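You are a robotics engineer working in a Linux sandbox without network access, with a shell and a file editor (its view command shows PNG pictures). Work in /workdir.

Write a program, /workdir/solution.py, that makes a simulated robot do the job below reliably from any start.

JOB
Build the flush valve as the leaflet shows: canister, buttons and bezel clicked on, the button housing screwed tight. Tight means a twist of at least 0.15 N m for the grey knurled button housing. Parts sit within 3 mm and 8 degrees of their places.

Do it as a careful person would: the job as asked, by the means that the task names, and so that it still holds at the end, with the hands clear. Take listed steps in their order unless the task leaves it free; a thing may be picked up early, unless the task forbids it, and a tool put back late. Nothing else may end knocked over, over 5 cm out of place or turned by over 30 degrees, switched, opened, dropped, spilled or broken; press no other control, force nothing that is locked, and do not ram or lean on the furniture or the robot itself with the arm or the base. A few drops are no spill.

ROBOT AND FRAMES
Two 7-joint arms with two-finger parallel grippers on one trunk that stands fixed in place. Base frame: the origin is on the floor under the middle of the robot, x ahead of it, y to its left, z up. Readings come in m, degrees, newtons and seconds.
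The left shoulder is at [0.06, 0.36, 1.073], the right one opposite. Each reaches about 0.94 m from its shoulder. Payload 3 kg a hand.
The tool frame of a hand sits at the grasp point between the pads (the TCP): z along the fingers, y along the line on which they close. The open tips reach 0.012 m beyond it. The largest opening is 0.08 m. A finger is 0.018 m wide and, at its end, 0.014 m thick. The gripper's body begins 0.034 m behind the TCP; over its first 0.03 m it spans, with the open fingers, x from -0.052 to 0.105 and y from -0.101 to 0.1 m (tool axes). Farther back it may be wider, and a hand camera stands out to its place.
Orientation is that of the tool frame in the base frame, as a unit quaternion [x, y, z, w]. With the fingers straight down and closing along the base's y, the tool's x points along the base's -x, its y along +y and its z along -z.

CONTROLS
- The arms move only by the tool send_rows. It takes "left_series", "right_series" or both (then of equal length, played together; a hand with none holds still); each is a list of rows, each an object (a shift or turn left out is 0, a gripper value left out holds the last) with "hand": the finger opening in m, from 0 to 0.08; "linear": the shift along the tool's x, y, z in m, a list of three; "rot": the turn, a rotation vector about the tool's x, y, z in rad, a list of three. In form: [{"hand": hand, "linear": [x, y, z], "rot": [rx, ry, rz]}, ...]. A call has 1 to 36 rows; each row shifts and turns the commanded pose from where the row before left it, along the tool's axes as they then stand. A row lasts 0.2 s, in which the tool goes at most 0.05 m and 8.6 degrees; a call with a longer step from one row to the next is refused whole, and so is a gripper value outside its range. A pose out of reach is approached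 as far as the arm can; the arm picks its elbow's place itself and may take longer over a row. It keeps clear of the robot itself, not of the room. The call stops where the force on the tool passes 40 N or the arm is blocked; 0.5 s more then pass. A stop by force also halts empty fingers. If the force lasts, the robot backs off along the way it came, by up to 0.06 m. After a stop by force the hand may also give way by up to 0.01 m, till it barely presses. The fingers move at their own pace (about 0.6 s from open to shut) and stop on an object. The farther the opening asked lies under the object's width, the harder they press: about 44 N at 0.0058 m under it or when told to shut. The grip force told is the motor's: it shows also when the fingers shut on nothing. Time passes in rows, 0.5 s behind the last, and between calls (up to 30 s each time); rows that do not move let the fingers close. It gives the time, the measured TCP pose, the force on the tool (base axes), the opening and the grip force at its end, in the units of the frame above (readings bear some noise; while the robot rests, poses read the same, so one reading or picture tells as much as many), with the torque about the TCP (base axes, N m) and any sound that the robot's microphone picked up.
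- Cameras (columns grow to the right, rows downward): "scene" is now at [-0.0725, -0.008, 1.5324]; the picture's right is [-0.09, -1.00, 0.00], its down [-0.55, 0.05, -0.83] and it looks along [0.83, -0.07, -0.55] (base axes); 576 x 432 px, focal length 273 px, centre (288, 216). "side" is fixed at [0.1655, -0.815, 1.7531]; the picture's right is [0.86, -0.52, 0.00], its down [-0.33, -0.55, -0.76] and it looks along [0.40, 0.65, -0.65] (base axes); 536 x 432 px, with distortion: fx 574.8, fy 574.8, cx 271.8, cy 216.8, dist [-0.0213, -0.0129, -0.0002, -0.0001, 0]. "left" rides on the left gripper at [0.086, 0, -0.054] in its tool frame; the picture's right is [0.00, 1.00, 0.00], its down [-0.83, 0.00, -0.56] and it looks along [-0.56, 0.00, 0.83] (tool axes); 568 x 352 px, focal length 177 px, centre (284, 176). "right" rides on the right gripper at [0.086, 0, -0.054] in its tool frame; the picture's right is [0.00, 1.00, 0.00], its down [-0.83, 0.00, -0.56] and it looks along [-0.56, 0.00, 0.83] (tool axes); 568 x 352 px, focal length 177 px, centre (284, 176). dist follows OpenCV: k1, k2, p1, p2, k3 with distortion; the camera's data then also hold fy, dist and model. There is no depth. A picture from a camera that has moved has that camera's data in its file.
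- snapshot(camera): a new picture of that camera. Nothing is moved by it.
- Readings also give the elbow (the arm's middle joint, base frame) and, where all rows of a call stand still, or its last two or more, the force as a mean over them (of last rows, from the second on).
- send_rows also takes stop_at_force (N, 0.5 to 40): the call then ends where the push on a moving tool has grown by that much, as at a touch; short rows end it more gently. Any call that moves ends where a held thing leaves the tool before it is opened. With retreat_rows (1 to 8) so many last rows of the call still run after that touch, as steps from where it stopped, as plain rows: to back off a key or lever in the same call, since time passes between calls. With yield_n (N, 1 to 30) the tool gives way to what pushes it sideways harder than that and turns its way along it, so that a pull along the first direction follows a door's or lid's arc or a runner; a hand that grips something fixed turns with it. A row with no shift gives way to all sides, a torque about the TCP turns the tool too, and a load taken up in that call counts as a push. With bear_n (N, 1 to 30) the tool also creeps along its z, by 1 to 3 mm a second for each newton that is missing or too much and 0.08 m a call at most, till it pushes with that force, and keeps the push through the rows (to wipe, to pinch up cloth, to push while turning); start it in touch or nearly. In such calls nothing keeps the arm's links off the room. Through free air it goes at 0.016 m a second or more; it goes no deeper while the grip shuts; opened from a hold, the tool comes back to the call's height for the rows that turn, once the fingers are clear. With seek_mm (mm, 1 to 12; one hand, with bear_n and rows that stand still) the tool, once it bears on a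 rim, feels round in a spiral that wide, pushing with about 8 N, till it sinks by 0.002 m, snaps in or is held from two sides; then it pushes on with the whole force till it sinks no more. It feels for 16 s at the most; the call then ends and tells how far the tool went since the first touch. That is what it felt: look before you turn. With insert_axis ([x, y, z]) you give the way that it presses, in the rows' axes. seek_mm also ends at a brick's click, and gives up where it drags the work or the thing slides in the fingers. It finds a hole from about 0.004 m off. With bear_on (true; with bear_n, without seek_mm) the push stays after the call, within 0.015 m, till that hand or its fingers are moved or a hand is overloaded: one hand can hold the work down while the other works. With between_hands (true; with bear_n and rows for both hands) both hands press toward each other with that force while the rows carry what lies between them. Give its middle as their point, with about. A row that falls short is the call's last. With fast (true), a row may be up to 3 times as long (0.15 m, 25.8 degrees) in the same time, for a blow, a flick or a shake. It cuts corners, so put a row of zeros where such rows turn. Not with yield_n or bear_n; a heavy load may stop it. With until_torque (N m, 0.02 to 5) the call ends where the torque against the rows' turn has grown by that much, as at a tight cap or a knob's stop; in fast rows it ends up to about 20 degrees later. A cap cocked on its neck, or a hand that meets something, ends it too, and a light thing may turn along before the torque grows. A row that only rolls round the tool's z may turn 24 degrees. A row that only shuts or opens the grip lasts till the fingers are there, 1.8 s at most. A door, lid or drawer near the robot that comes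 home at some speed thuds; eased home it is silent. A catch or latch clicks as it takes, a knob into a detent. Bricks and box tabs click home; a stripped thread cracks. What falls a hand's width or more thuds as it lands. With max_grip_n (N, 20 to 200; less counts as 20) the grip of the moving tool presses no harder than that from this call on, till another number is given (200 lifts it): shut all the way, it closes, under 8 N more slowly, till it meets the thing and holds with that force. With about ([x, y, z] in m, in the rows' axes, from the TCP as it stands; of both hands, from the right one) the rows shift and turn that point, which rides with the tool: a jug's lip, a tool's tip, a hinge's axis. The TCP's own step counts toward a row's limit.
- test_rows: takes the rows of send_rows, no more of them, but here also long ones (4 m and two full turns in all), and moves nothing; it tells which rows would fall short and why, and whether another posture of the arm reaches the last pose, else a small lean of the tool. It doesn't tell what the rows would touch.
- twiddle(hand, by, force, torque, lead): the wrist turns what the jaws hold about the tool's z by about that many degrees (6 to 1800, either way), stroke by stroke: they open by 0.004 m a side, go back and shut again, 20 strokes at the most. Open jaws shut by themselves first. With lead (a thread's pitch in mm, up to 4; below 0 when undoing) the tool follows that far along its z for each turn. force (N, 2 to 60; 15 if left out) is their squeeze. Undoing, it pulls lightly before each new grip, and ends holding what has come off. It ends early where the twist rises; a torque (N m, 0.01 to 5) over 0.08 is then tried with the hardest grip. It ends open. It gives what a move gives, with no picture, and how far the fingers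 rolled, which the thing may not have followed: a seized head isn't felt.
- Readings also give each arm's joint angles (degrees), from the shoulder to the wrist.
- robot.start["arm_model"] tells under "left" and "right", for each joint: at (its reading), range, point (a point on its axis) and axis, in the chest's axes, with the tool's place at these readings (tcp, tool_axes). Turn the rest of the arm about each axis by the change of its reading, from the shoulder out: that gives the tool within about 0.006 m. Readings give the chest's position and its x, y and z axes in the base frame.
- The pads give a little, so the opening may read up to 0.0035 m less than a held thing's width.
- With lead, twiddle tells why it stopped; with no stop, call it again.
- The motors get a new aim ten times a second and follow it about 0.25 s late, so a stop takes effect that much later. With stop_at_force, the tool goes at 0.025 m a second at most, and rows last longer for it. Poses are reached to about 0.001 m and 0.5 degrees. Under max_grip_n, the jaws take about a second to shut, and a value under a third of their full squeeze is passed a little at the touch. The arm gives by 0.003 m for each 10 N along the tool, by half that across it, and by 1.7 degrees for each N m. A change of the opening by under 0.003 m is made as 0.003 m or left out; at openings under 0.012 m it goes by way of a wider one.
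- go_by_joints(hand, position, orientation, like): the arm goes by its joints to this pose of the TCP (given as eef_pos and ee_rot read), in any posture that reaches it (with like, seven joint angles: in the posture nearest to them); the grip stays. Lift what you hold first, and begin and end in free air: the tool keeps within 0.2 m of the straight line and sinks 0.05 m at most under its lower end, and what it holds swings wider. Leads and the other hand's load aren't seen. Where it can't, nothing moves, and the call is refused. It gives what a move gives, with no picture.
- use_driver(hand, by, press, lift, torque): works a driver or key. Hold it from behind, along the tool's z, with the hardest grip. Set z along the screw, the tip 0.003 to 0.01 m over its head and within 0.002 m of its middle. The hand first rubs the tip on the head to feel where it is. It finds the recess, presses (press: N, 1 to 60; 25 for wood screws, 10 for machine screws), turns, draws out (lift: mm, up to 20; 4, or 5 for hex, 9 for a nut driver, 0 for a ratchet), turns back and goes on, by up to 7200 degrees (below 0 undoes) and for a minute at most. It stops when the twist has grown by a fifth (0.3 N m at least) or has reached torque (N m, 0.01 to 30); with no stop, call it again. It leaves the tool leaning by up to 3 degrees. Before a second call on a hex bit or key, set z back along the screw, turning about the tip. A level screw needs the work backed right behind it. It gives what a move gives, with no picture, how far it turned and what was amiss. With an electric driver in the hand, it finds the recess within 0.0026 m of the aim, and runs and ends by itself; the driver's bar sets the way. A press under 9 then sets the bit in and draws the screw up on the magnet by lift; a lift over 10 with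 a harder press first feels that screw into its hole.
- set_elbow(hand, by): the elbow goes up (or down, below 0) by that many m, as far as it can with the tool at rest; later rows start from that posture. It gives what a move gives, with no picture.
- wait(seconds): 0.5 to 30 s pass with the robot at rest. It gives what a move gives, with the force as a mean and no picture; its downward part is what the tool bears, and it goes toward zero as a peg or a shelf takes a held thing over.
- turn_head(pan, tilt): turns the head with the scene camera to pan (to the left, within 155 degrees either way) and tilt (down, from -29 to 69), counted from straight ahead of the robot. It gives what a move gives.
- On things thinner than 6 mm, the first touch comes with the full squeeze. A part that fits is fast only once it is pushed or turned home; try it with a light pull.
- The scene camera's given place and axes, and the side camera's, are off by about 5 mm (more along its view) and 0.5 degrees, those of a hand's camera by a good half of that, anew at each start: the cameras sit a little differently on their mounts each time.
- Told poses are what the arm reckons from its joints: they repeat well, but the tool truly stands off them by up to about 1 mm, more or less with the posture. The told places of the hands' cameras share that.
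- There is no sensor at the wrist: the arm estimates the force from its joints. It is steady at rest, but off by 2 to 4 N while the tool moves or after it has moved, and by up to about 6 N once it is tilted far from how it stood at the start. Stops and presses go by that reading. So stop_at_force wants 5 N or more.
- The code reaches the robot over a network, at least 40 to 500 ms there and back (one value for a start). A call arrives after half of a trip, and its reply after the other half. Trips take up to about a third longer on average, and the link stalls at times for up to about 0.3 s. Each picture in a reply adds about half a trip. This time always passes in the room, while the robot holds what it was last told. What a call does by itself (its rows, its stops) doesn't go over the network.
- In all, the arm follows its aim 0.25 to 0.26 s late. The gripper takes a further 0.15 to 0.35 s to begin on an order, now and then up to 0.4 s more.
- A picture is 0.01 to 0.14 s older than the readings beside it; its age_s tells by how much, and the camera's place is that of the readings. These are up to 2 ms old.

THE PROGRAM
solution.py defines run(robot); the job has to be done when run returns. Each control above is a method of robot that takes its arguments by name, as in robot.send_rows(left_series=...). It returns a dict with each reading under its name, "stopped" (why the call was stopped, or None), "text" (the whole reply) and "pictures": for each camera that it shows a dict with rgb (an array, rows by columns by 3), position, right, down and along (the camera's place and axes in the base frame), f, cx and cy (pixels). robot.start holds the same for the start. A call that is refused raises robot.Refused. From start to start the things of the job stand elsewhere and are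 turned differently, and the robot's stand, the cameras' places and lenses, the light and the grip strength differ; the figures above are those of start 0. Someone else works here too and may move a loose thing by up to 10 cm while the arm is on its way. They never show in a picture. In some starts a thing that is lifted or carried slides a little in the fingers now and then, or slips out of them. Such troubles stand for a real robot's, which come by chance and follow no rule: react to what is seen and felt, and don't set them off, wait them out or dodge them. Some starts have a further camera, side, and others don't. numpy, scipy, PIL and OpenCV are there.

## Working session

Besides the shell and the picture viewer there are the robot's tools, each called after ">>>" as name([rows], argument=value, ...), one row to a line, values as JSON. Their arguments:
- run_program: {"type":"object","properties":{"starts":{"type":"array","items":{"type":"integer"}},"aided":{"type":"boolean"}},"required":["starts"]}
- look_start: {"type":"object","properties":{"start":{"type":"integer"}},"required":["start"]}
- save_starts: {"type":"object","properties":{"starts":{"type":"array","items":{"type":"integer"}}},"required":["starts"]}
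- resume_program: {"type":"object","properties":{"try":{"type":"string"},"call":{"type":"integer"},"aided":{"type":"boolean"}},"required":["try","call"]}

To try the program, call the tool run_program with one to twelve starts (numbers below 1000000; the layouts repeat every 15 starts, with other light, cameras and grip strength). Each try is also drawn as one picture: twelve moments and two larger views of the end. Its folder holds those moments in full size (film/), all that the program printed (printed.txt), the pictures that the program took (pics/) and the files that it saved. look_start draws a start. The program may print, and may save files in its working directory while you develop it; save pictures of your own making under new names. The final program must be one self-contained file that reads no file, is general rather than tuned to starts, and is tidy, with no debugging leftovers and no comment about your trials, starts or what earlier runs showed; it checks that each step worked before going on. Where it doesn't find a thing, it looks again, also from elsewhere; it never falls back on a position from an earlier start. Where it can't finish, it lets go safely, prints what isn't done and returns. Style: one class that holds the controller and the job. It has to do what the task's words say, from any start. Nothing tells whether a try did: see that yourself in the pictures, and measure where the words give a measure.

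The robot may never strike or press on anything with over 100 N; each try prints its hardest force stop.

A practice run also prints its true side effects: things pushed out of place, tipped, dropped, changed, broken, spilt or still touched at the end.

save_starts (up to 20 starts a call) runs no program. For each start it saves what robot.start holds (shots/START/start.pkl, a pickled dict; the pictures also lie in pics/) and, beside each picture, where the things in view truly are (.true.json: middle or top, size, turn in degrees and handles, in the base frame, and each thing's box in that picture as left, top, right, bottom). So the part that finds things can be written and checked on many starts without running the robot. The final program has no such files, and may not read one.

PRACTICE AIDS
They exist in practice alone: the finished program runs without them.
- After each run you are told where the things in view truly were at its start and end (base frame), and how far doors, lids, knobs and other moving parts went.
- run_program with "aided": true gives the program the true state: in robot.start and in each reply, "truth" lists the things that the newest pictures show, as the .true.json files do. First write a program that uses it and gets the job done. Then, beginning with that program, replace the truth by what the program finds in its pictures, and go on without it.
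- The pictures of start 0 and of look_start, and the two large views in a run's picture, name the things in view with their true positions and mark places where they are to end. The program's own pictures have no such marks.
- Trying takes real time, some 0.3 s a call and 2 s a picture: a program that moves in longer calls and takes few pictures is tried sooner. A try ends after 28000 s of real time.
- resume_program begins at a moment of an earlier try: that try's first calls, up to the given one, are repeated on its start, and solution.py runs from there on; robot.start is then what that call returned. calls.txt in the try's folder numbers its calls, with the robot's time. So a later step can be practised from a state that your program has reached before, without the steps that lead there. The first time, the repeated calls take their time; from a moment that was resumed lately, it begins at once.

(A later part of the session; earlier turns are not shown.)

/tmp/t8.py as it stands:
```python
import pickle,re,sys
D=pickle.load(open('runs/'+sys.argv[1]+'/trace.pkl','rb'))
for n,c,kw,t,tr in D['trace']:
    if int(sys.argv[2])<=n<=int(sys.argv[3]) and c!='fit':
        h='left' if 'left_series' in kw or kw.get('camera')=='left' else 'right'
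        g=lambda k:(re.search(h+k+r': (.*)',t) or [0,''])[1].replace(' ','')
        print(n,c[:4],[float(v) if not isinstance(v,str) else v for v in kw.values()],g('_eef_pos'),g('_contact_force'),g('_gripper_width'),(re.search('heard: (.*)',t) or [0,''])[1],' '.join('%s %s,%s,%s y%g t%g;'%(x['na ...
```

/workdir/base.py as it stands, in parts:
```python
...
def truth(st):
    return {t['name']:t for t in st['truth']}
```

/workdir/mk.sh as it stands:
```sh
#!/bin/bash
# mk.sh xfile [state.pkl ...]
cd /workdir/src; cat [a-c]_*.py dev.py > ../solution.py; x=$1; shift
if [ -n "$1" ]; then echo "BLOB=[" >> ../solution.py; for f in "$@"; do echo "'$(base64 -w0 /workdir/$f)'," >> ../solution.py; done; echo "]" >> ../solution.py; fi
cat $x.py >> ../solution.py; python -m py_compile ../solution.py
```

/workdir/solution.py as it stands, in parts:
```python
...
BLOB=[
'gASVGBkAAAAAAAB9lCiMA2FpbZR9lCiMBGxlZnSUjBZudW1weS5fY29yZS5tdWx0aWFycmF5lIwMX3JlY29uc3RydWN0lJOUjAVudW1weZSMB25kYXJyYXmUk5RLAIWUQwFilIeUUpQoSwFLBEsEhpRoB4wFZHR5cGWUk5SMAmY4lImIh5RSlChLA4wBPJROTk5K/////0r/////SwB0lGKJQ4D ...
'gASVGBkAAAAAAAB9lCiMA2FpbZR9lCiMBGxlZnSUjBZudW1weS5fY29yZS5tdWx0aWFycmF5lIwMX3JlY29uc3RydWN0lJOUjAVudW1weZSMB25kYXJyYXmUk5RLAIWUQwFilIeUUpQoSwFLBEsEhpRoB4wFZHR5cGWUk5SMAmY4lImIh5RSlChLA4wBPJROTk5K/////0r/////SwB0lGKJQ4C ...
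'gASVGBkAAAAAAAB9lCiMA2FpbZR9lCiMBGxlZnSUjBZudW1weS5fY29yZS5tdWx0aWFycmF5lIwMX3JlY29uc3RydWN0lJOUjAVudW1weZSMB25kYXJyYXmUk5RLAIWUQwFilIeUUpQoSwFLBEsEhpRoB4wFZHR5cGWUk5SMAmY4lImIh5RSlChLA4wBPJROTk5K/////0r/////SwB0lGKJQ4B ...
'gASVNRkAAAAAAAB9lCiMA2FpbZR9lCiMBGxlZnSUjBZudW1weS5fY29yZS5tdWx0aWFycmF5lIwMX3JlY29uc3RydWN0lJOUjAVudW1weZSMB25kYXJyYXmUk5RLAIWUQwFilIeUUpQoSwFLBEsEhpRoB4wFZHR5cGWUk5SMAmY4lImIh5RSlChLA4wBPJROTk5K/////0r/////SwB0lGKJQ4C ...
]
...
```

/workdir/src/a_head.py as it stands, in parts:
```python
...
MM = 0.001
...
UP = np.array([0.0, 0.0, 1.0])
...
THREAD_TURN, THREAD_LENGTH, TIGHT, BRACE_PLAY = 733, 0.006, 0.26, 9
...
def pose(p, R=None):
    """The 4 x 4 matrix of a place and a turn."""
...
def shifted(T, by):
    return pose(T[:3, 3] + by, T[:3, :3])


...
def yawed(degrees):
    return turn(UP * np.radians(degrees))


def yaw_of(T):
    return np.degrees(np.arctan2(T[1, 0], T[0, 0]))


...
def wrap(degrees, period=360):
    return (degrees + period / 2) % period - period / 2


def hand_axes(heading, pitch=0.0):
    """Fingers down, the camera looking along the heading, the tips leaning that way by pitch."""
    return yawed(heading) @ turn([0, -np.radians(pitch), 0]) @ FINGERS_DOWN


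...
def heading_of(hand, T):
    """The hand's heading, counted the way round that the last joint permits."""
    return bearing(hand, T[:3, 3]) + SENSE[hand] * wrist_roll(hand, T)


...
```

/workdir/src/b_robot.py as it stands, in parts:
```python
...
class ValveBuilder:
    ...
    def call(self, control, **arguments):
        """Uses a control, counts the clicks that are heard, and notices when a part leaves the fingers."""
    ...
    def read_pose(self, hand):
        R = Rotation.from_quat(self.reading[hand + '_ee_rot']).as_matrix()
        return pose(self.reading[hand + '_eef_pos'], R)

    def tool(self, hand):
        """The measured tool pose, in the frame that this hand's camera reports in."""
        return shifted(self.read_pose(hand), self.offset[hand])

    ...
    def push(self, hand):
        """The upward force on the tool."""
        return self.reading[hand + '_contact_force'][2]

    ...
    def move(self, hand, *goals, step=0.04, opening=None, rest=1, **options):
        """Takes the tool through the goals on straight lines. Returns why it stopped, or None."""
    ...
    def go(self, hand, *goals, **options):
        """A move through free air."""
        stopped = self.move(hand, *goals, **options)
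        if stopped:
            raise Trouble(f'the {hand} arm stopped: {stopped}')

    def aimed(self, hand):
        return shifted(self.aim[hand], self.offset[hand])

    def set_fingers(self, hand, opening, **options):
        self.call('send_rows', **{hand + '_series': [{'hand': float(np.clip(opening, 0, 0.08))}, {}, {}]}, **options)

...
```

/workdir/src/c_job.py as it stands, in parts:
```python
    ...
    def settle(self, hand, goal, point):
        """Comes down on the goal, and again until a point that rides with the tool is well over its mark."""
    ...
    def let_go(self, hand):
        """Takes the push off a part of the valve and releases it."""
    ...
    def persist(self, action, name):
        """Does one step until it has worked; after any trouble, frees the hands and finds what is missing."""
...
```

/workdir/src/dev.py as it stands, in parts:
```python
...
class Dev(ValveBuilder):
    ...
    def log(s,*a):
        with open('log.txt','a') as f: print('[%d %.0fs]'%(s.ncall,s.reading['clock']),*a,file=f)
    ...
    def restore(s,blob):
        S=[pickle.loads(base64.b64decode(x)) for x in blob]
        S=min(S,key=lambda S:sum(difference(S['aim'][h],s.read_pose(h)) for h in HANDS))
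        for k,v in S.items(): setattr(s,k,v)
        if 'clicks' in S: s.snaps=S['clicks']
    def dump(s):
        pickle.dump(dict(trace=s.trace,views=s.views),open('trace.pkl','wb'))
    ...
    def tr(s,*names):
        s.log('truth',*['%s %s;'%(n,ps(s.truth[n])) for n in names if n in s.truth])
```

```bash
cd /workdir && python /tmp/t8.py 022_start148 260 266 seat canister housing | cut -c1-220; python /tmp/t8.py 022_start141 312 318 seat canister housing | cut -c1-220;  python /tmp/t8.py 022_start145 280 286 seat canister housing | cut -c1-220; python /tmp/t8.py 022_start145 316 320 seat canister housing | cut -c1-220; python /tmp/t8.py 022_start147 499 501 seat canister housing bezel pipe | cut -c1-320; grep heard runs/023_start148/log.txt
```

```text
260 send [7.0, 10.0] [0.7151,0.0207,0.9172] [-0.7,-1.0,-1.5] 0.0473  valsea 722,8,740 y-62 t0; blucan 715,22,776 y-130 t0; grehou 716,21,880 y-33 t1;
261 send [4.0, 10.0] [0.7155,0.0211,0.9144] [-2.6,0.8,3.7] 0.0473  valsea 723,9,740 y-62 t0; blucan 716,22,776 y-130 t0; grehou 716,22,877 y-32 t0;
262 send [16.0, 8.0, 0.45] [0.7159,0.0206,0.9137] [-0.1,0.9,7.1] 0.0473 pop valsea 723,9,740 y-62 t0; blucan 717,21,776 y-132 t0; grehou 717,21,876 y-132 t0;
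263 send [15.0, 8.0, 0.45] [0.7157,0.0205,0.913] [0.4,-0.6,7.2] 0.0473  valsea 723,9,740 y-62 t0; blucan 717,21,776 y-134 t0; grehou 716,21,875 y133 t1;
264 send [3.0] [0.7151,0.0212,0.913] [-0.7,1.3,2.8] 0.0473  valsea 723,9,740 y-62 t0; blucan 716,22,776 y-134 t0; grehou 716,22,875 y133 t0;
265 send [3.0] [0.7151,0.0213,0.9131] [-1.4,1.8,-1.3] 0.0603 snap valsea 723,9,740 y-62 t0; blucan 717,22,776 y-134 t0; grehou 717,22,876 y133 t0;
266 send [5.0] [0.7149,0.0206,0.9413] [-0.6,-0.2,-1.4] 0.0603  valsea 723,9,740 y-62 t0; blucan 717,22,776 y-134 t0; grehou 717,22,876 y133 t0;
312 send [4.0, 10.0] [0.7472,0.0204,0.915] [1.9,-0.5,3.9] 0.0475  valsea 743,7,740 y-109 t0; blucan 748,21,776 y-119 t0; grehou 748,21,877 y-80 t0;
313 send [16.0, 8.0, 0.45] [0.7475,0.0208,0.9142] [0.2,2.4,7.0] 0.0475  valsea 743,7,740 y-109 t0; blucan 748,21,776 y-119 t0; grehou 748,21,876 y-180 t0;
314 send [16.0, 8.0, 0.45] [0.7475,0.0209,0.9132] [0.7,2.7,7.6] 0.0475 pop valsea 743,7,740 y-109 t0; blucan 747,21,776 y-120 t0; grehou 748,21,875 y80 t0;
315 send [8.0, 8.0, 0.45] [0.7472,0.0204,0.9128] [2.7,0.2,6.9] 0.0475  valsea 743,7,740 y-109 t0; blucan 747,21,776 y-121 t0; grehou 747,21,875 y45 t0;
316 send [3.0] [0.7471,0.0207,0.9129] [3.2,-0.2,2.4] 0.0475  valsea 743,7,740 y-109 t0; blucan 747,21,776 y-121 t0; grehou 747,21,875 y45 t0;
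317 send [3.0] [0.747,0.0206,0.9129] [1.9,0.6,-1.3] 0.0605 snap valsea 743,7,740 y-109 t0; blucan 747,21,776 y-121 t0; grehou 747,21,875 y45 t0;
318 send [5.0] [0.7467,0.021,0.9407] [1.8,-0.2,-0.3] 0.0605  valsea 743,7,740 y-109 t0; blucan 747,21,776 y-121 t0; grehou 747,21,875 y45 t0;
280 send [3.0] [0.748,0.0034,0.9159] [-0.1,0.8,0.4] 0.0475  valsea 756,-10,740 y-59 t0; blucan 748,3,776 y-93 t0; grehou 748,3,877 y-29 t0;
281 send [16.0, 8.0, 0.45] [0.7487,0.0036,0.9147] [-0.4,1.6,7.7] 0.0477 pop valsea 756,-10,740 y-59 t0; blucan 749,3,776 y-95 t0; grehou 749,3,876 y-129 t0;
282 send [16.0, 8.0, 0.45] [0.7489,0.0032,0.9137] [-0.5,0.5,8.2] 0.0477  valsea 756,-10,740 y-59 t0; blucan 749,3,776 y-96 t0; grehou 749,3,875 y130 t0;
283 send [15.0, 8.0, 0.45] [0.7486,0.0034,0.9129] [-1.5,2.6,8.3] 0.0477  valsea 756,-10,740 y-59 t0; blucan 749,3,776 y-99 t0; grehou 749,3,875 y41 t0;
284 send [3.0] [0.7481,0.0035,0.913] [2.1,1.6,4.3] 0.0477  valsea 756,-10,740 y-59 t0; blucan 748,3,776 y-99 t0; grehou 748,3,875 y41 t0;
285 send [3.0] [0.7481,0.0031,0.9144] [0.4,0.2,1.9] 0.0477  valsea 756,-10,740 y-59 t0; blucan 748,3,777 y-99 t0; grehou 748,3,876 y41 t0;
286 send [3.0] [0.7482,0.0033,0.9144] [0.4,0.4,1.9] 0.0606  valsea 756,-10,740 y-59 t0; blucan 748,3,777 y-99 t0; grehou 748,3,876 y41 t0;
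316 send [3.0] [0.7479,0.0037,0.9108] [-0.9,1.1,0.6] 0.0474  valsea 756,-10,740 y-59 t0; blucan 748,3,777 y-106 t0; grehou 748,3,874 y111 t0;
317 send [16.0, 8.0, 0.45] [0.7477,0.0033,0.9101] [0.7,-0.1,8.3] 0.0474  valsea 756,-10,740 y-59 t0; blucan 748,3,777 y-113 t0; grehou 747,3,873 y11 t0;
318 send [7.0, 8.0, 0.45] [0.7476,0.0034,0.9098] [-2.2,1.8,8.6] 0.0474  valsea 756,-10,740 y-59 t0; blucan 748,3,777 y-113 t0; grehou 747,3,872 y-19 t0;
319 send [4.0, 28.0] [0.7479,0.0033,0.9082] [-0.7,1.5,26.6] 0.0474 snap valsea 755,-10,740 y-59 t0; blucan 748,3,776 y-113 t0; grehou 748,3,871 y-23 t0;
320 send [4.0, 28.0] [0.748,0.0032,0.908] [-3.7,3.0,28.1] 0.0474  valsea 755,-10,740 y-59 t0; blucan 748,3,776 y-113 t0; grehou 748,3,871 y-27 t0;
499 send [14.0, 32.0] [0.7109,0.0194,0.9207] [2.3,-0.8,4.7] 0.0536  valsea 701,8,740 y-126 t0; whipip 674,-24,761 y174 t176; orabra 691,-1,862 y-136 t0; blucan 711,19,777 y-130 t0; grehou 711,20,872 y-119 t0; chrbez 711,20,896 y-119 t0;
500 send [27.0] [0.6006,-0.1019,0.9343] [2.4,-1.0,2.6] 0.0526  valsea 693,-59,728 y171 t38; whipip 631,-65,759 y116 t138; orabra 613,-96,843 y-159 t41; blucan 654,-79,812 y-150 t41; grehou 618,-94,881 y-136 t41; chrbez 605,-100,899 y-136 t41;
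501 send [10.0] [0.6039,-0.1022,0.9319] [3.8,0.2,0.5] 0.0526  valsea 696,-58,728 y171 t35; whipip 634,-63,760 y115 t141; orabra 615,-97,844 y-160 t42; blucan 656,-80,813 y-151 t42; grehou 620,-95,883 y-137 t42; chrbez 607,-101,901 y-136 t42;
[262 496s]   >>  {'heard': 'pop'}
[265 502s]   >>  {'heard': 'snap'}
[280 533s]   >>  {'heard': 'pop'}
[283 539s]   >>  {'heard': 'snap'}
```

```bash
cd /workdir && cat > src/x7.py <<'E'
class Exp(Dev):
    def yaws(b,tag): b.log('yaws',tag,*['%s %.0f'%(n,yaw_of(b.truth[n])) for n in('seat','canister','brace','housing')],'H-C %.0f C-S %.0f B-S %.0f'%tuple(wrap(yaw_of(b.truth[x])-yaw_of(b.truth[y]),180 if x=='brace' else 360) for x,y in(('housing','canister'),('canister','seat'),('brace','seat'))))
    def twist(b,hand,degrees,press,**kw):
        if degrees==-BRACE_PLAY-1:
            for _ in range(3):
                if b.push(hand) > 4:
                    T = b.tool(hand); b.aim[hand] = shifted(b.read_pose(hand), -UP * b.push(hand) * 0.55 * MM); b.move(hand, T, rest=2)
            b.yaws('unloaded')
            for press in (2,2,2,2,5,5,8,8,12,12,16,16):
                super().twist(hand,-1.5,press); b.yaws(press)
            return 0
        out=super().twist(hand,degrees,press,**kw); b.yaws(press); return out
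def run(robot):
    b=Exp(robot)
    try:
        b.restore(BLOB)
        if 'large button' in b.built:
            b.built.append('bezel'); b.snaps,b.pops=4,1; hand='right'
            T=shifted(b.aimed(hand),-UP*.0015)
            for r in (.8,1.6):
                for a in range(0,360,90):
                    if b.snaps==4:
                        b.move(hand,shifted(T,yawed(a+r*56)[:,0]*r*MM),rest=2); b.log('nudge',r,a,b.reading['right_contact_force']); b.tr('canister','seat')
            for lift in (.003,.006,.012):
                if b.snaps==4:
                    b.move(hand,shifted(T,UP*lift),step=.003,rest=2); b.tr('canister','seat')
                    b.move(hand,shifted(T,-UP*.003),step=.002,stop_at_force=10); b.log('down',b.reading['right_contact_force']); b.tr('canister','seat')
                    b.press(hand,28); b.tr('canister','seat')
            b.let_go(hand)
        else:
            b.persist(b.screw,'housing')
        print('done',b.reading['clock'],b.snaps,b.pops)
    except Exception:
        b.log(traceback.format_exc()); print(traceback.format_exc()[-100:])
    b.dump()
E
./mk.sh x7 runs/022_start148/state_261.pkl runs/022_start147/state_499.pkl
```

```text
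(no output)
```

>>> resume_program(try="runs/022_start147", call=499, aided=true)

```text
start 147: the program ran to its end; ended at 1200 s after 20 calls; force stops 0; side effects: none; picture: runs/025_start147/film.png
truly, at the start (base frame, m): valve seat middle [0.702, 0.007, 0.782], turned -123.0 degrees; red seal washer middle [0.813, -0.242, 0.761], turned -71.0 degrees; black piston tube middle [0.835, 0.076, 0.792], turned -89.0 degrees; yellow float middle [0.722, 0.171, 0.756], turned -104.0 degrees; steel weight ring middle [0.623, 0.134, 0.745], turned -68.0 degrees; white overflow pipe middle [0.857, -0.374, 0.81], turned -71.0 degrees; orange pipe brace middle [0.797, 0.3, 0.745], turned -97.0 degrees; blue push rod middle [0.83, -0.294, 0.763], turned -71.0 degrees; green push rod middle [0.843, -0.332, 0.763], turned -71.0 degrees; blue valve canister middle [0.931, 0.239, 0.796], turned -93.0 degrees; grey knurled button housing middle [0.586, 0.283, 0.76], turned -105.0 degrees; large flush button middle [0.837, -0.116, 0.749], turned -105.0 degrees; small flush button middle [0.657, -0.216, 0.749], turned -99.0 degrees; chrome button bezel middle [0.588, -0.24, 0.756], turned -127.0 degrees
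truly, at the end (base frame, m): valve seat middle [0.701, 0.007, 0.782], turned -128.0 degrees; white overflow pipe middle [0.673, -0.025, 0.825], turned 172.0 degrees; orange pipe brace middle [0.689, -0.002, 0.867], turned -136.0 degrees; blue valve canister middle [0.71, 0.019, 0.833], turned -130.0 degrees; grey knurled button housing middle [0.71, 0.019, 0.892], turned -119.0 degrees; large flush button middle [0.714, 0.027, 0.926], turned -94.0 degrees; small flush button middle [0.703, 0.007, 0.926], turned -77.0 degrees; chrome button bezel middle [0.71, 0.019, 0.913], turned -120.0 degrees; leaflet middle [1.031, -0.102, 0.873], turned -85.0 degrees; valve parts board middle [0.835, -0.308, 0.755], turned -71.0 degrees
done 1199.3 4 1
```

>>> resume_program(try="runs/022_start148", call=261, aided=true)

```text
start 148: the program ran to its end; ended at 647 s after 86 calls; force stops 0; side effects: none; picture: runs/026_start148/film.png
truly, at the start (base frame, m): valve seat middle [0.722, 0.007, 0.782], turned -61.0 degrees; red seal washer middle [0.783, -0.207, 0.761], turned -62.0 degrees; black piston tube middle [0.807, 0.218, 0.792], turned -91.0 degrees; yellow float middle [0.74, 0.163, 0.756], turned -81.0 degrees; steel weight ring middle [0.594, 0.104, 0.745], turned -124.0 degrees; white overflow pipe middle [0.848, -0.331, 0.81], turned -62.0 degrees; orange pipe brace middle [0.71, 0.298, 0.745], turned -94.0 degrees; blue push rod middle [0.808, -0.256, 0.763], turned -62.0 degrees; green push rod middle [0.827, -0.292, 0.763], turned -62.0 degrees; blue valve canister middle [0.815, 0.297, 0.796], turned -106.0 degrees; grey knurled button housing middle [0.64, 0.238, 0.76], turned -94.0 degrees; large flush button middle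 [0.692, -0.134, 0.749], turned -72.0 degrees; small flush button middle [0.781, -0.131, 0.749], turned -83.0 degrees; chrome button bezel middle [0.635, -0.267, 0.756], turned -117.0 degrees; valve parts board middle [0.815, -0.269, 0.755], turned -62.0 degrees
truly, at the end (base frame, m): valve seat middle [0.722, 0.013, 0.782], turned -56.0 degrees; white overflow pipe middle [0.746, -0.022, 0.825], turned 64.0 degrees; orange pipe brace middle [0.729, 0.0, 0.866], turned -57.0 degrees; blue push rod middle [0.808, -0.256, 0.763], turned -62.0 degrees; green push rod middle [0.827, -0.292, 0.763], turned -62.0 degrees; blue valve canister middle [0.713, 0.025, 0.832], turned -134.0 degrees; grey knurled button housing middle [0.713, 0.025, 0.891], turned -50.0 degrees; large flush button middle [0.692, -0.134, 0.749], turned -72.0 degrees; small flush button middle [0.781, -0.131, 0.749], turned -83.0 degrees; chrome button bezel middle [0.635, -0.267, 0.756], turned -117.0 degrees; leaflet middle [1.046, 0.031, 0.873], turned -97.0 degrees; valve parts board middle [0.815, -0.269, 0.755], turned -62.0 degrees
done 646.9 3 2
```

```bash
cd /workdir; grep -v "settle\|  fit " runs/025_start147/log.txt | cut -c1-200 | head -50;  grep "yaws\|twist\|heard" runs/026_start148/log.txt | awk '/twist/{t=$3" "$4" "$(NF-3)" "$NF; next} {print t, $0; t=""}' | cut -c1-150
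```

```text
[500 1160s] nudge 0.8 0 [1.8, -0.4, 6.0]
[500 1160s] truth canister [711.  20. 777.] yaw -130.0 tilt 0.0; seat [709.8  20.1 740. ] yaw -126.0 tilt 0.0;
[501 1161s] nudge 0.8 90 [3.2, -1.1, 8.5]
[501 1161s] truth canister [711.  20. 777.] yaw -130.0 tilt 0.0; seat [709.8  20.1 740. ] yaw -126.0 tilt 0.0;
[502 1163s] nudge 0.8 180 [2.6, -1.3, 9.9]
[502 1163s] truth canister [711.  20. 777.] yaw -130.0 tilt 0.0; seat [709.8  20.1 740. ] yaw -126.0 tilt 0.0;
[503 1164s] nudge 0.8 270 [1.3, -0.1, 12.0]
[503 1164s] truth canister [711.  20. 777.] yaw -130.0 tilt 0.0; seat [709.8  20.1 740. ] yaw -126.0 tilt 0.0;
[504 1166s] nudge 1.6 0 [2.5, -0.6, 14.7]
[504 1166s] truth canister [711.  20. 777.] yaw -130.0 tilt 0.0; seat [709.8  20.1 740. ] yaw -126.0 tilt 0.0;
[505 1168s] nudge 1.6 90 [4.9, 0.4, 15.1]
[505 1168s] truth canister [711.  20. 777.] yaw -130.0 tilt 0.0; seat [709.8  20.1 740. ] yaw -126.0 tilt 0.0;
[506 1169s] nudge 1.6 180 [4.5, 1.8, 16.9]
[506 1169s] truth canister [710.  20. 777.] yaw -130.0 tilt 0.0; seat [709.8  20.1 740. ] yaw -126.0 tilt 0.0;
[507 1171s] nudge 1.6 270 [1.4, 1.1, 19.2]
[507 1171s] truth canister [711.  20. 776.] yaw -130.0 tilt 0.0; seat [709.8  20.1 740. ] yaw -126.0 tilt 0.0;
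[508 1173s] truth canister [711.  19. 777.] yaw -130.0 tilt 0.0; seat [709.8  20.1 740. ] yaw -126.0 tilt 0.0;
[509 1174s]   >> stopped in row 4 (right hand): the force on the tool changed by as muc 
[509 1174s] down [1.3, 0.9, 1.6]
[509 1174s] truth canister [711.  19. 776.] yaw -130.0 tilt 0.0; seat [709.8  20.1 740. ] yaw -126.0 tilt 0.0;
[510 1178s]   >> stopped in row 11 (right hand): the force on the tool changed by as mu 
[510 1178s] click 28 [2.1, 0.6, 2.6]
[510 1178s] truth canister [711.  19. 776.] yaw -130.0 tilt 0.0; seat [710.8  20.1 740. ] yaw -126.0 tilt 0.0;
[511 1180s] truth canister [710.  19. 780.] yaw -130.0 tilt 0.0; seat [710.8  20.1 740. ] yaw -126.0 tilt 0.0;
[512 1182s] down [1.6, -0.7, 5.2]
[512 1182s] truth canister [711.  19. 777.] yaw -130.0 tilt 0.0; seat [709.8  20.1 740. ] yaw -126.0 tilt 0.0;
[513 1185s]   >> stopped in row 12 (right hand): the force on the tool changed by as mu 
[513 1185s] click 28 [2.4, -1.2, 3.7]
[513 1185s] truth canister [711.  19. 777.] yaw -130.0 tilt 0.0; seat [711.  20. 740.] yaw -127.0 tilt 0.0;
[514 1188s] truth canister [708.  18. 786.] yaw -131.0 tilt 0.0; seat [710.  19. 740.] yaw -127.0 tilt 0.0;
[515 1190s] down [0.4, -1.0, 4.5]
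[515 1190s] truth canister [711.  19. 777.] yaw -131.0 tilt 0.0; seat [710.2  18.8 740. ] yaw -128.0 tilt 0.0;
[516 1194s]   >> stopped in row 11 (right hand): the force on the tool changed by as mu 
[516 1194s] click 28 [1.7, 1.7, 4.3]
[516 1194s] truth canister [711.  19. 777.] yaw -132.0 tilt 0.0; seat [710.2  18.8 740. ] yaw -128.0 tilt 0.0;
 [262 496s]   >>  {'heard': 'pop'}
twist 100 7.6] -0.05] [262 496s] yaws 8 seat -62 canister -132 brace -64 housing -132 H-C 0 C-S -70 B-S -2
twist 95 8.0] -0.01] [263 500s] yaws 8 seat -62 canister -135 brace -64 housing 133 H-C -92 C-S -73 B-S -2
 [265 502s]   >>  {'heard': 'snap'}
twist 100 8.4] 0.1] [281 533s] yaws 8 seat -62 canister -135 brace -64 housing 33 H-C 168 C-S -73 B-S -2
 [282 537s]   >>  {'heard': 'pop'}
twist 100 7.8] 0.01] [282 537s] yaws 8 seat -62 canister -137 brace -64 housing -67 H-C 70 C-S -75 B-S -2
twist 90 8.9] 0.12] [283 541s] yaws 8 seat -62 canister -140 brace -63 housing -157 H-C -17 C-S -78 B-S -1
 [285 544s]   >>  {'heard': 'snap'}
twist 100 8.2] -0.09] [299 570s] yaws 8 seat -62 canister -140 brace -63 housing 104 H-C -116 C-S -78 B-S -1
twist 100 9.1] 0.11] [300 574s] yaws 8 seat -62 canister -140 brace -63 housing 4 H-C 144 C-S -78 B-S -1
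twist 25 8.1] 0.09] [301 576s] yaws 8 seat -62 canister -140 brace -63 housing -21 H-C 119 C-S -78 B-S -1
twist 4 27.2] 0.07] [315 599s] yaws 28 seat -62 canister -140 brace -63 housing -25 H-C 115 C-S -78 B-S -1
twist 4 28.1] 0.03] [316 601s] yaws 28 seat -62 canister -140 brace -63 housing -29 H-C 111 C-S -78 B-S -1
twist 4 27.6] 0.13] [317 602s] yaws 28 seat -62 canister -140 brace -63 housing -33 H-C 107 C-S -78 B-S -1
twist 4 26.6] 0.04] [318 604s] yaws 28 seat -62 canister -140 brace -63 housing -37 H-C 103 C-S -78 B-S -1
twist 4 27.3] 0.04] [319 605s] yaws 28 seat -62 canister -140 brace -63 housing -41 H-C 99 C-S -78 B-S -1
twist 4 27.4] 0.01] [320 607s] yaws 28 seat -62 canister -140 brace -63 housing -45 H-C 95 C-S -78 B-S -1
twist 2 29.2] -0.02] [321 608s] yaws 28 seat -62 canister -140 brace -63 housing -48 H-C 92 C-S -78 B-S -1
twist 2 28.1] 0.15] [322 610s] yaws 28 seat -62 canister -140 brace -63 housing -50 H-C 90 C-S -78 B-S -1
twist 2 29.2] 0.16] [323 611s] yaws 28 seat -62 canister -141 brace -64 housing -52 H-C 89 C-S -79 B-S -2
twist 2 26.8] 0.16] [324 613s] yaws 28 seat -62 canister -142 brace -65 housing -55 H-C 87 C-S -80 B-S -3
twist 2 28.1] 0.22] [325 614s] yaws 28 seat -62 canister -143 brace -67 housing -56 H-C 87 C-S -81 B-S -5
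twist 2 28.5] 0.16] [326 616s] yaws 28 seat -62 canister -145 brace -68 housing -58 H-C 87 C-S -83 B-S -6
twist 2 28.2] 0.24] [327 617s] yaws 28 seat -62 canister -146 brace -70 housing -61 H-C 85 C-S -84 B-S -8
twist 2 27.9] 0.45] [328 618s] yaws 28 seat -63 canister -148 brace -71 housing -63 H-C 85 C-S -85 B-S -8
twist 2 27.6] 0.57] [329 620s] yaws 28 seat -63 canister -149 brace -72 housing -65 H-C 84 C-S -86 B-S -9
twist 2 27.8] 0.73] [330 621s] yaws 28 seat -63 canister -150 brace -73 housing -67 H-C 83 C-S -87 B-S -10
 [332 624s] yaws unloaded seat -66 canister -151 brace -75 housing -68 H-C 83 C-S -85 B-S -9
twist -2 1.6] 0.06] [333 625s] yaws 2 seat -65 canister -150 brace -73 housing -66 H-C 84 C-S -85 B-S -8
twist -2 2.5] 0.01] [334 627s] yaws 2 seat -63 canister -148 brace -72 housing -65 H-C 83 C-S -85 B-S -9
twist -2 1.9] 0.0] [335 628s] yaws 2 seat -62 canister -147 brace -70 housing -63 H-C 84 C-S -85 B-S -8
twist -2 2.8] 0.03] [336 630s] yaws 2 seat -60 canister -145 brace -69 housing -62 H-C 83 C-S -85 B-S -9
twist -2 5.1] -0.03] [337 631s] yaws 5 seat -59 canister -144 brace -67 housing -60 H-C 84 C-S -85 B-S -8
twist -2 4.8] -0.17] [338 633s] yaws 5 seat -58 canister -143 brace -66 housing -59 H-C 84 C-S -85 B-S -8
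twist -2 7.2] -0.05] [339 634s] yaws 8 seat -57 canister -141 brace -64 housing -57 H-C 84 C-S -84 B-S -7
twist -2 8.5] -0.09] [340 636s] yaws 8 seat -57 canister -140 brace -63 housing -56 H-C 84 C-S -83 B-S -6
twist -2 12.3] -0.03] [341 637s] yaws 12 seat -57 canister -139 brace -62 housing -55 H-C 84 C-S -82 B-S -5
twist -2 12.0] -0.03] [342 638s] yaws 12 seat -57 canister -137 brace -60 housing -53 H-C 84 C-S -80 B-S -3
twist -2 16.3] -0.07] [343 640s] yaws 16 seat -57 canister -136 brace -59 housing -52 H-C 84 C-S -79 B-S -2
twist -2 14.6] -0.09] [344 642s] yaws 16 seat -57 canister -134 brace -58 housing -50 H-C 84 C-S -77 B-S -1
```

```bash
cd /workdir && cat > src/x7.py <<'E'
def run(robot):
    b=Dev(robot)
    try:
        b.restore(BLOB); b.built.append('bezel'); b.snaps,b.pops=4,1; hand='right'
        def show(tag): b.log(tag,b.read_pose(hand)[:3,3]*1000,b.reading['right_contact_force'],b.reading['right_moment'],'|',*['%s %s %.0f/%.0f'%(n[:3],np.round(b.truth[n][:3,3]*1000),yaw_of(b.truth[n]),0) for n in('seat','canister','brace')])
        def rows(tag,rs,n):
            if b.snaps==4:
                b.call('send_rows',right_series=rs,bear_n=n); b.aim[hand]=shifted(b.read_pose(hand), -UP * b.push(hand) * 0.55 * MM); show(tag)
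        for n in (10,20,30,30): rows('bear%d'%n,[{}]*6,n)
        for ax in (0,1):
            e=np.eye(3)[ax]*np.radians(.8)
            rows('rock%d'%ax,[{'rot':(e*s).tolist()} for s in(1,0,-1,-1,0,1,0)],30)
        for k in range(3): rows('yaw',[{'rot':[0,0,-.017]}]*3+[{}]*2,14); rows('bear',[{}]*6,30)
        b.let_go(hand); show('released')
        print('done',b.reading['clock'],b.snaps,b.pops)
    except Exception:
        b.log(traceback.format_exc()); print(traceback.format_exc()[-100:])
    b.dump()
E
./mk.sh x7 runs/022_start147/state_499.pkl
```

```text
(no output)
```

>>> resume_program(try="runs/022_start147", call=499, aided=true)

```text
start 147: the program ran to its end; ended at 1192 s after 16 calls; force stops 0; side effects: none; picture: runs/027_start147/film.png
truly, at the start (base frame, m): valve seat middle [0.702, 0.007, 0.782], turned -123.0 degrees; red seal washer middle [0.813, -0.242, 0.761], turned -71.0 degrees; black piston tube middle [0.835, 0.076, 0.792], turned -89.0 degrees; yellow float middle [0.722, 0.171, 0.756], turned -104.0 degrees; steel weight ring middle [0.623, 0.134, 0.745], turned -68.0 degrees; white overflow pipe middle [0.857, -0.374, 0.81], turned -71.0 degrees; orange pipe brace middle [0.797, 0.3, 0.745], turned -97.0 degrees; blue push rod middle [0.83, -0.294, 0.763], turned -71.0 degrees; green push rod middle [0.843, -0.332, 0.763], turned -71.0 degrees; blue valve canister middle [0.931, 0.239, 0.796], turned -93.0 degrees; grey knurled button housing middle [0.586, 0.283, 0.76], turned -105.0 degrees; large flush button middle [0.837, -0.116, 0.749], turned -105.0 degrees; small flush button middle [0.657, -0.216, 0.749], turned -99.0 degrees; chrome button bezel middle [0.588, -0.24, 0.756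], turned -127.0 degrees
truly, at the end (base frame, m): valve seat middle [0.702, 0.009, 0.782], turned -127.0 degrees; white overflow pipe middle [0.675, -0.026, 0.825], turned 174.0 degrees; orange pipe brace middle [0.691, -0.002, 0.866], turned -132.0 degrees; blue valve canister middle [0.71, 0.02, 0.832], turned -126.0 degrees; grey knurled button housing middle [0.71, 0.02, 0.891], turned -115.0 degrees; large flush button middle [0.713, 0.029, 0.925], turned -90.0 degrees; small flush button middle [0.704, 0.008, 0.925], turned -75.0 degrees; chrome button bezel middle [0.71, 0.02, 0.912], turned -112.0 degrees; leaflet middle [1.031, -0.102, 0.873], turned -85.0 degrees; valve parts board middle [0.835, -0.308, 0.755], turned -71.0 degrees
done 1192.1 4 1
```

```bash
cd /workdir; cat runs/027_start147/log.txt | cut -c1-220
```

```text
[500 1160s] bear10 [710.8  20.  920.5] [2.4, -0.2, 9.9] [0.1, 0.12, -0.03] | sea [710.  20. 740.] -126/0 can [711.  20. 777.] -130/0 bra [691.   0. 862.] -136/0
[501 1162s] bear20 [711.2  20.  920.2] [1.5, -0.4, 19.3] [0.03, 0.28, -0.02] | sea [710.  20. 740.] -126/0 can [711.  20. 777.] -130/0 bra [691.   0. 862.] -136/0
[502 1165s] bear30 [711.6  20.2 919.4] [-4.0, -3.3, 29.7] [0.04, 0.32, -0.02] | sea [711.  20. 740.] -126/0 can [711.  20. 776.] -130/0 bra [691.   0. 861.] -136/0
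[503 1167s] bear30 [711.9  20.3 919.3] [-3.8, -3.8, 31.1] [0.09, 0.35, -0.01] | sea [711.  20. 740.] -126/0 can [711.  20. 776.] -130/0 bra [691.   0. 861.] -136/0
[504 1169s] rock0 [711.9  20.4 919.2] [-2.1, -2.4, 28.5] [0.1, 0.2, -0.09] | sea [711.  20. 740.] -127/0 can [711.  20. 776.] -130/0 bra [692.   0. 861.] -136/0
[505 1172s] rock1 [711.8  20.4 919. ] [-1.0, -3.5, 29.2] [0.13, 0.36, -0.13] | sea [711.  20. 740.] -127/0 can [712.  20. 776.] -130/0 bra [692.   0. 861.] -137/0
[506 1174s] yaw [712.1  19.8 918.9] [3.4, -2.6, 13.6] [0.35, 0.32, -0.04] | sea [711.  20. 740.] -127/0 can [712.  20. 776.] -128/0 bra [693.  -1. 861.] -134/0
[507 1176s] bear [712.2  20.1 918.8] [-0.8, -5.4, 29.4] [0.24, 0.38, 0.02] | sea [711.  20. 740.] -127/0 can [712.  20. 776.] -128/0 bra [693.  -1. 861.] -134/0
[508 1178s] yaw [712.2  20.2 918.7] [3.8, -0.9, 13.3] [0.14, 0.2, -0.03] | sea [711.  20. 740.] -127/0 can [713.  20. 776.] -126/0 bra [694.  -1. 861.] -133/0
[509 1180s] bear [712.5  20.3 918.6] [-2.2, -3.6, 31.0] [0.08, 0.36, 0.05] | sea [711.  20. 740.] -127/0 can [713.  20. 776.] -126/0 bra [694.  -1. 861.] -133/0
[510 1182s] yaw [712.1  20.3 918.6] [5.4, 0.2, 14.3] [-0.07, 0.25, -0.14] | sea [711.  20. 740.] -127/0 can [712.  20. 776.] -125/0 bra [694.  -1. 861.] -132/0
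[511 1184s] bear [712.3  20.5 918.4] [0.0, -4.3, 30.3] [-0.05, 0.32, -0.04] | sea [711.  21. 740.] -127/0 can [713.  21. 776.] -125/0 bra [694.  -1. 861.] -132/0
[515 1192s] released [710.3  19.5 963.9] [3.0, 0.8, -0.7] [0.0, 0.35, -0.07] | sea [711.  21. 740.] -127/0 can [710.  20. 776.] -126/0 bra [691.  -2. 861.] -132/0
```

```bash
cd /workdir && cat > src/x7.py <<'E'
def run(robot):
    b=Dev(robot)
    try:
        b.restore(BLOB); b.built.append('bezel'); b.snaps,b.pops=4,1; hand='right'
        def show(tag): b.log(tag,b.read_pose(hand)[:3,3]*1000,b.reading['right_contact_force'],b.reading['right_moment'],'|',*['%s %s %.0f'%(n[:3],np.round(b.truth[n][:3,3]*1000),yaw_of(b.truth[n])) for n in('seat','canister','brace','pipe')])
        def centre(z):
            T=b.tool(hand); d=b.truth['seat'][:3,3]-T[:3,3]; d[2]=z-T[2,3]
            G=pose(T[:3,3]+d,hand_axes(heading_of(hand,T)))
            b.settle(hand,G,np.zeros(3)); show('centred'); return G
        def down(G,f):
            b.move(hand,shifted(G,UP*(.917-G[2,3])),step=.002,stop_at_force=10); show('down')
            b.press(hand,f); show('press')
        G=centre(.925); down(G,34)
        if b.snaps==4:
            G=centre(.925); G=pose(G[:3,3],yawed(10)@G[:3,:3]); b.go(hand,G); show('undragged'); G=centre(.925); down(G,30)
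        if b.snaps==4:
            G=centre(.945); G=centre(.925); down(G,30)
        if b.snaps==4:
            b.let_go(hand); show('released'); b.set_fingers(hand,0); b.set_fingers(hand,0)
            G=centre(.955); b.move(hand,shifted(G,-UP*.012),step=.002,stop_at_force=6); show('touch'); b.press(hand,32); show('poke')
            b.move(hand,G)
        else: b.let_go(hand)
        show('end')
        print('done',b.reading['clock'],b.snaps,b.pops)
    except Exception:
        b.log(traceback.format_exc()); print(traceback.format_exc()[-100:])
    b.dump()
E
./mk.sh x7 runs/022_start147/state_499.pkl
```

```text
(no output)
```

>>> resume_program(try="runs/022_start147", call=499, aided=true)

```text
start 147: the program ran to its end; ended at 1232 s after 32 calls; force stops 0; side effects: none; picture: runs/028_start147/film.png
truly, at the start (base frame, m): valve seat middle [0.702, 0.007, 0.782], turned -123.0 degrees; red seal washer middle [0.813, -0.242, 0.761], turned -71.0 degrees; black piston tube middle [0.835, 0.076, 0.792], turned -89.0 degrees; yellow float middle [0.722, 0.171, 0.756], turned -104.0 degrees; steel weight ring middle [0.623, 0.134, 0.745], turned -68.0 degrees; white overflow pipe middle [0.857, -0.374, 0.81], turned -71.0 degrees; orange pipe brace middle [0.797, 0.3, 0.745], turned -97.0 degrees; blue push rod middle [0.83, -0.294, 0.763], turned -71.0 degrees; green push rod middle [0.843, -0.332, 0.763], turned -71.0 degrees; blue valve canister middle [0.931, 0.239, 0.796], turned -93.0 degrees; grey knurled button housing middle [0.586, 0.283, 0.76], turned -105.0 degrees; large flush button middle [0.837, -0.116, 0.749], turned -105.0 degrees; small flush button middle [0.657, -0.216, 0.749], turned -99.0 degrees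; chrome button bezel middle [0.588, -0.24, 0.756], turned -127.0 degrees
truly, at the end (base frame, m): valve seat middle [0.701, 0.007, 0.782], turned -127.0 degrees; white overflow pipe middle [0.676, -0.028, 0.824], turned 173.0 degrees; orange pipe brace middle [0.693, -0.004, 0.866], turned -129.0 degrees; blue valve canister middle [0.71, 0.019, 0.832], turned -122.0 degrees; grey knurled button housing middle [0.71, 0.019, 0.891], turned -111.0 degrees; large flush button middle [0.714, 0.029, 0.925], turned -86.0 degrees; small flush button middle [0.705, 0.006, 0.925], turned -71.0 degrees; chrome button bezel middle [0.71, 0.019, 0.912], turned -112.0 degrees; leaflet middle [1.031, -0.102, 0.873], turned -85.0 degrees; valve parts board middle [0.835, -0.308, 0.755], turned -71.0 degrees
done 1231.9 5 1
```

```bash
cd /workdir; grep -v settle runs/028_start147/log.txt | cut -c1-220
```

```text
[503 1166s] centred [711.   19.5 926.2] [2.1, -0.3, -0.6] [0.12, 0.28, 0.07] | sea [710.  19. 740.] -127 can [712.  20. 783.] -130 bra [691.   0. 867.] -136 pip [673. -25. 825.] -7
[504 1169s] down [710.2  19.6 920.5] [1.5, -0.7, 2.9] [0.13, 0.32, 0.02] | sea [710.  19. 740.] -127 can [710.  19. 777.] -130 bra [690.  -1. 862.] -137 pip [673. -24. 825.] -7
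[505 1172s]   >> stopped in row 13 (right hand): the force on the tool changed by as mu 
[505 1172s] click 34 [0.7, -0.2, 3.2]
[505 1172s] press [711.3  19.4 920.2] [0.7, -0.2, 3.2] [0.08, 0.31, -0.04] | sea [710.  19. 740.] -127 can [711.  19. 777.] -130 bra [691.  -1. 862.] -137 pip [673. -24. 825.] -7
[509 1181s] centred [711.1  18.4 925.5] [3.2, 0.4, -1.0] [0.12, 0.35, 0.02] | sea [710.  19. 740.] -127 can [710.  18. 782.] -130 bra [690.  -2. 867.] -137 pip [673. -25. 825.] -7
[510 1183s] undragged [710.   17.8 925.2] [3.0, 1.3, -1.9] [0.03, 0.44, -0.1] | sea [710.  19. 740.] -127 can [709.  18. 782.] -121 bra [693.  -5. 867.] -127 pip [676. -28. 824.] -7
[512 1187s] centred [710.3  18.2 925.2] [2.0, 0.7, -2.3] [0.0, 0.2, 0.0] | sea [710.  19. 740.] -127 can [710.  18. 782.] -121 bra [693.  -5. 867.] -127 pip [676. -28. 824.] -7
[513 1189s] down [710.5  18.7 920.1] [1.0, -1.7, 3.2] [0.23, 0.21, -0.02] | sea [710.  19. 740.] -127 can [711.  19. 777.] -121 bra [694.  -4. 862.] -128 pip [676. -28. 824.] -7
[514 1192s]   >> stopped in row 9 (right hand): the force on the tool changed by as muc 
[514 1192s] click 30 [2.5, 0.2, 1.4]
[514 1192s] press [710.4  18.3 918.5] [2.5, 0.2, 1.4] [0.07, 0.22, -0.05] | sea [710.  19. 740.] -127 can [711.  19. 776.] -121 bra [694.  -5. 861.] -128 pip [676. -28. 824.] -7
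[517 1199s] centred [710.5  18.2 945.4] [4.0, -0.3, 0.1] [0.18, 0.43, -0.01] | sea [710.  19. 740.] -127 can [711.  18. 803.] -121 bra [694.  -5. 888.] -128 pip [676. -28. 824.] -7
[519 1204s] centred [710.3  18.5 925.4] [3.3, 1.1, -1.1] [-0.09, 0.37, 0.05] | sea [710.  19. 740.] -127 can [710.  19. 782.] -121 bra [693.  -4. 867.] -127 pip [676. -28. 824.] -7
[520 1206s] down [710.9  19.1 919.7] [2.5, 0.5, 3.1] [0.17, 0.4, -0.07] | sea [710.  19. 740.] -127 can [710.  19. 777.] -121 bra [694.  -4. 862.] -128 pip [676. -28. 824.] -7
[521 1209s]   >> stopped in row 9 (right hand): the force on the tool changed by as muc 
[521 1209s] click 30 [0.5, 0.1, 2.2]
[521 1209s] press [711.1  19.  919.3] [0.5, 0.1, 2.2] [0.06, 0.21, -0.08] | sea [710.  19. 740.] -127 can [711.  19. 777.] -122 bra [694.  -4. 862.] -128 pip [676. -28. 824.] -7
[523 1214s] released [710.6  18.7 958.3] [2.7, -1.6, 1.0] [0.25, 0.42, -0.25] | sea [710.  19. 740.] -127 can [710.  19. 777.] -122 bra [693.  -4. 862.] -128 pip [676. -28. 824.] -7
[528 1224s] centred [710.7  18.1 955.1] [3.2, 0.4, 1.4] [-0.02, 0.28, -0.04] | sea [710.  19. 740.] -127 can [710.  19. 777.] -122 bra [693.  -4. 862.] -128 pip [676. -28. 824.] -7
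[529 1226s]   >> stopped in row 7 (right hand): the force on the tool changed by as muc 
[529 1226s] touch [711.8  18.1 947.7] [3.1, 0.1, 2.4] [0.06, 0.47, -0.1] | sea [710.  19. 740.] -127 can [710.  19. 777.] -122 bra [693.  -4. 862.] -128 pip [676. -28. 824.] -7
[530 1230s]   >> stopped in row 14 (right hand): the force on the tool changed by as mu {'heard': 'snap'}
[530 1230s] click 32 [2.9, -0.6, 4.4]
[530 1230s] poke [712.4  18.6 946.4] [2.9, -0.6, 4.4] [0.18, 0.31, 0.03] | sea [710.  19. 740.] -127 can [710.  19. 776.] -122 bra [693.  -4. 861.] -129 pip [676. -28. 824.] -7
[531 1232s] end [709.8  18.3 954.3] [3.1, 0.0, -0.1] [0.13, 0.33, -0.16] | sea [710.  19. 740.] -127 can [710.  19. 776.] -122 bra [693.  -4. 861.] -129 pip [676. -28. 824.] -7
```

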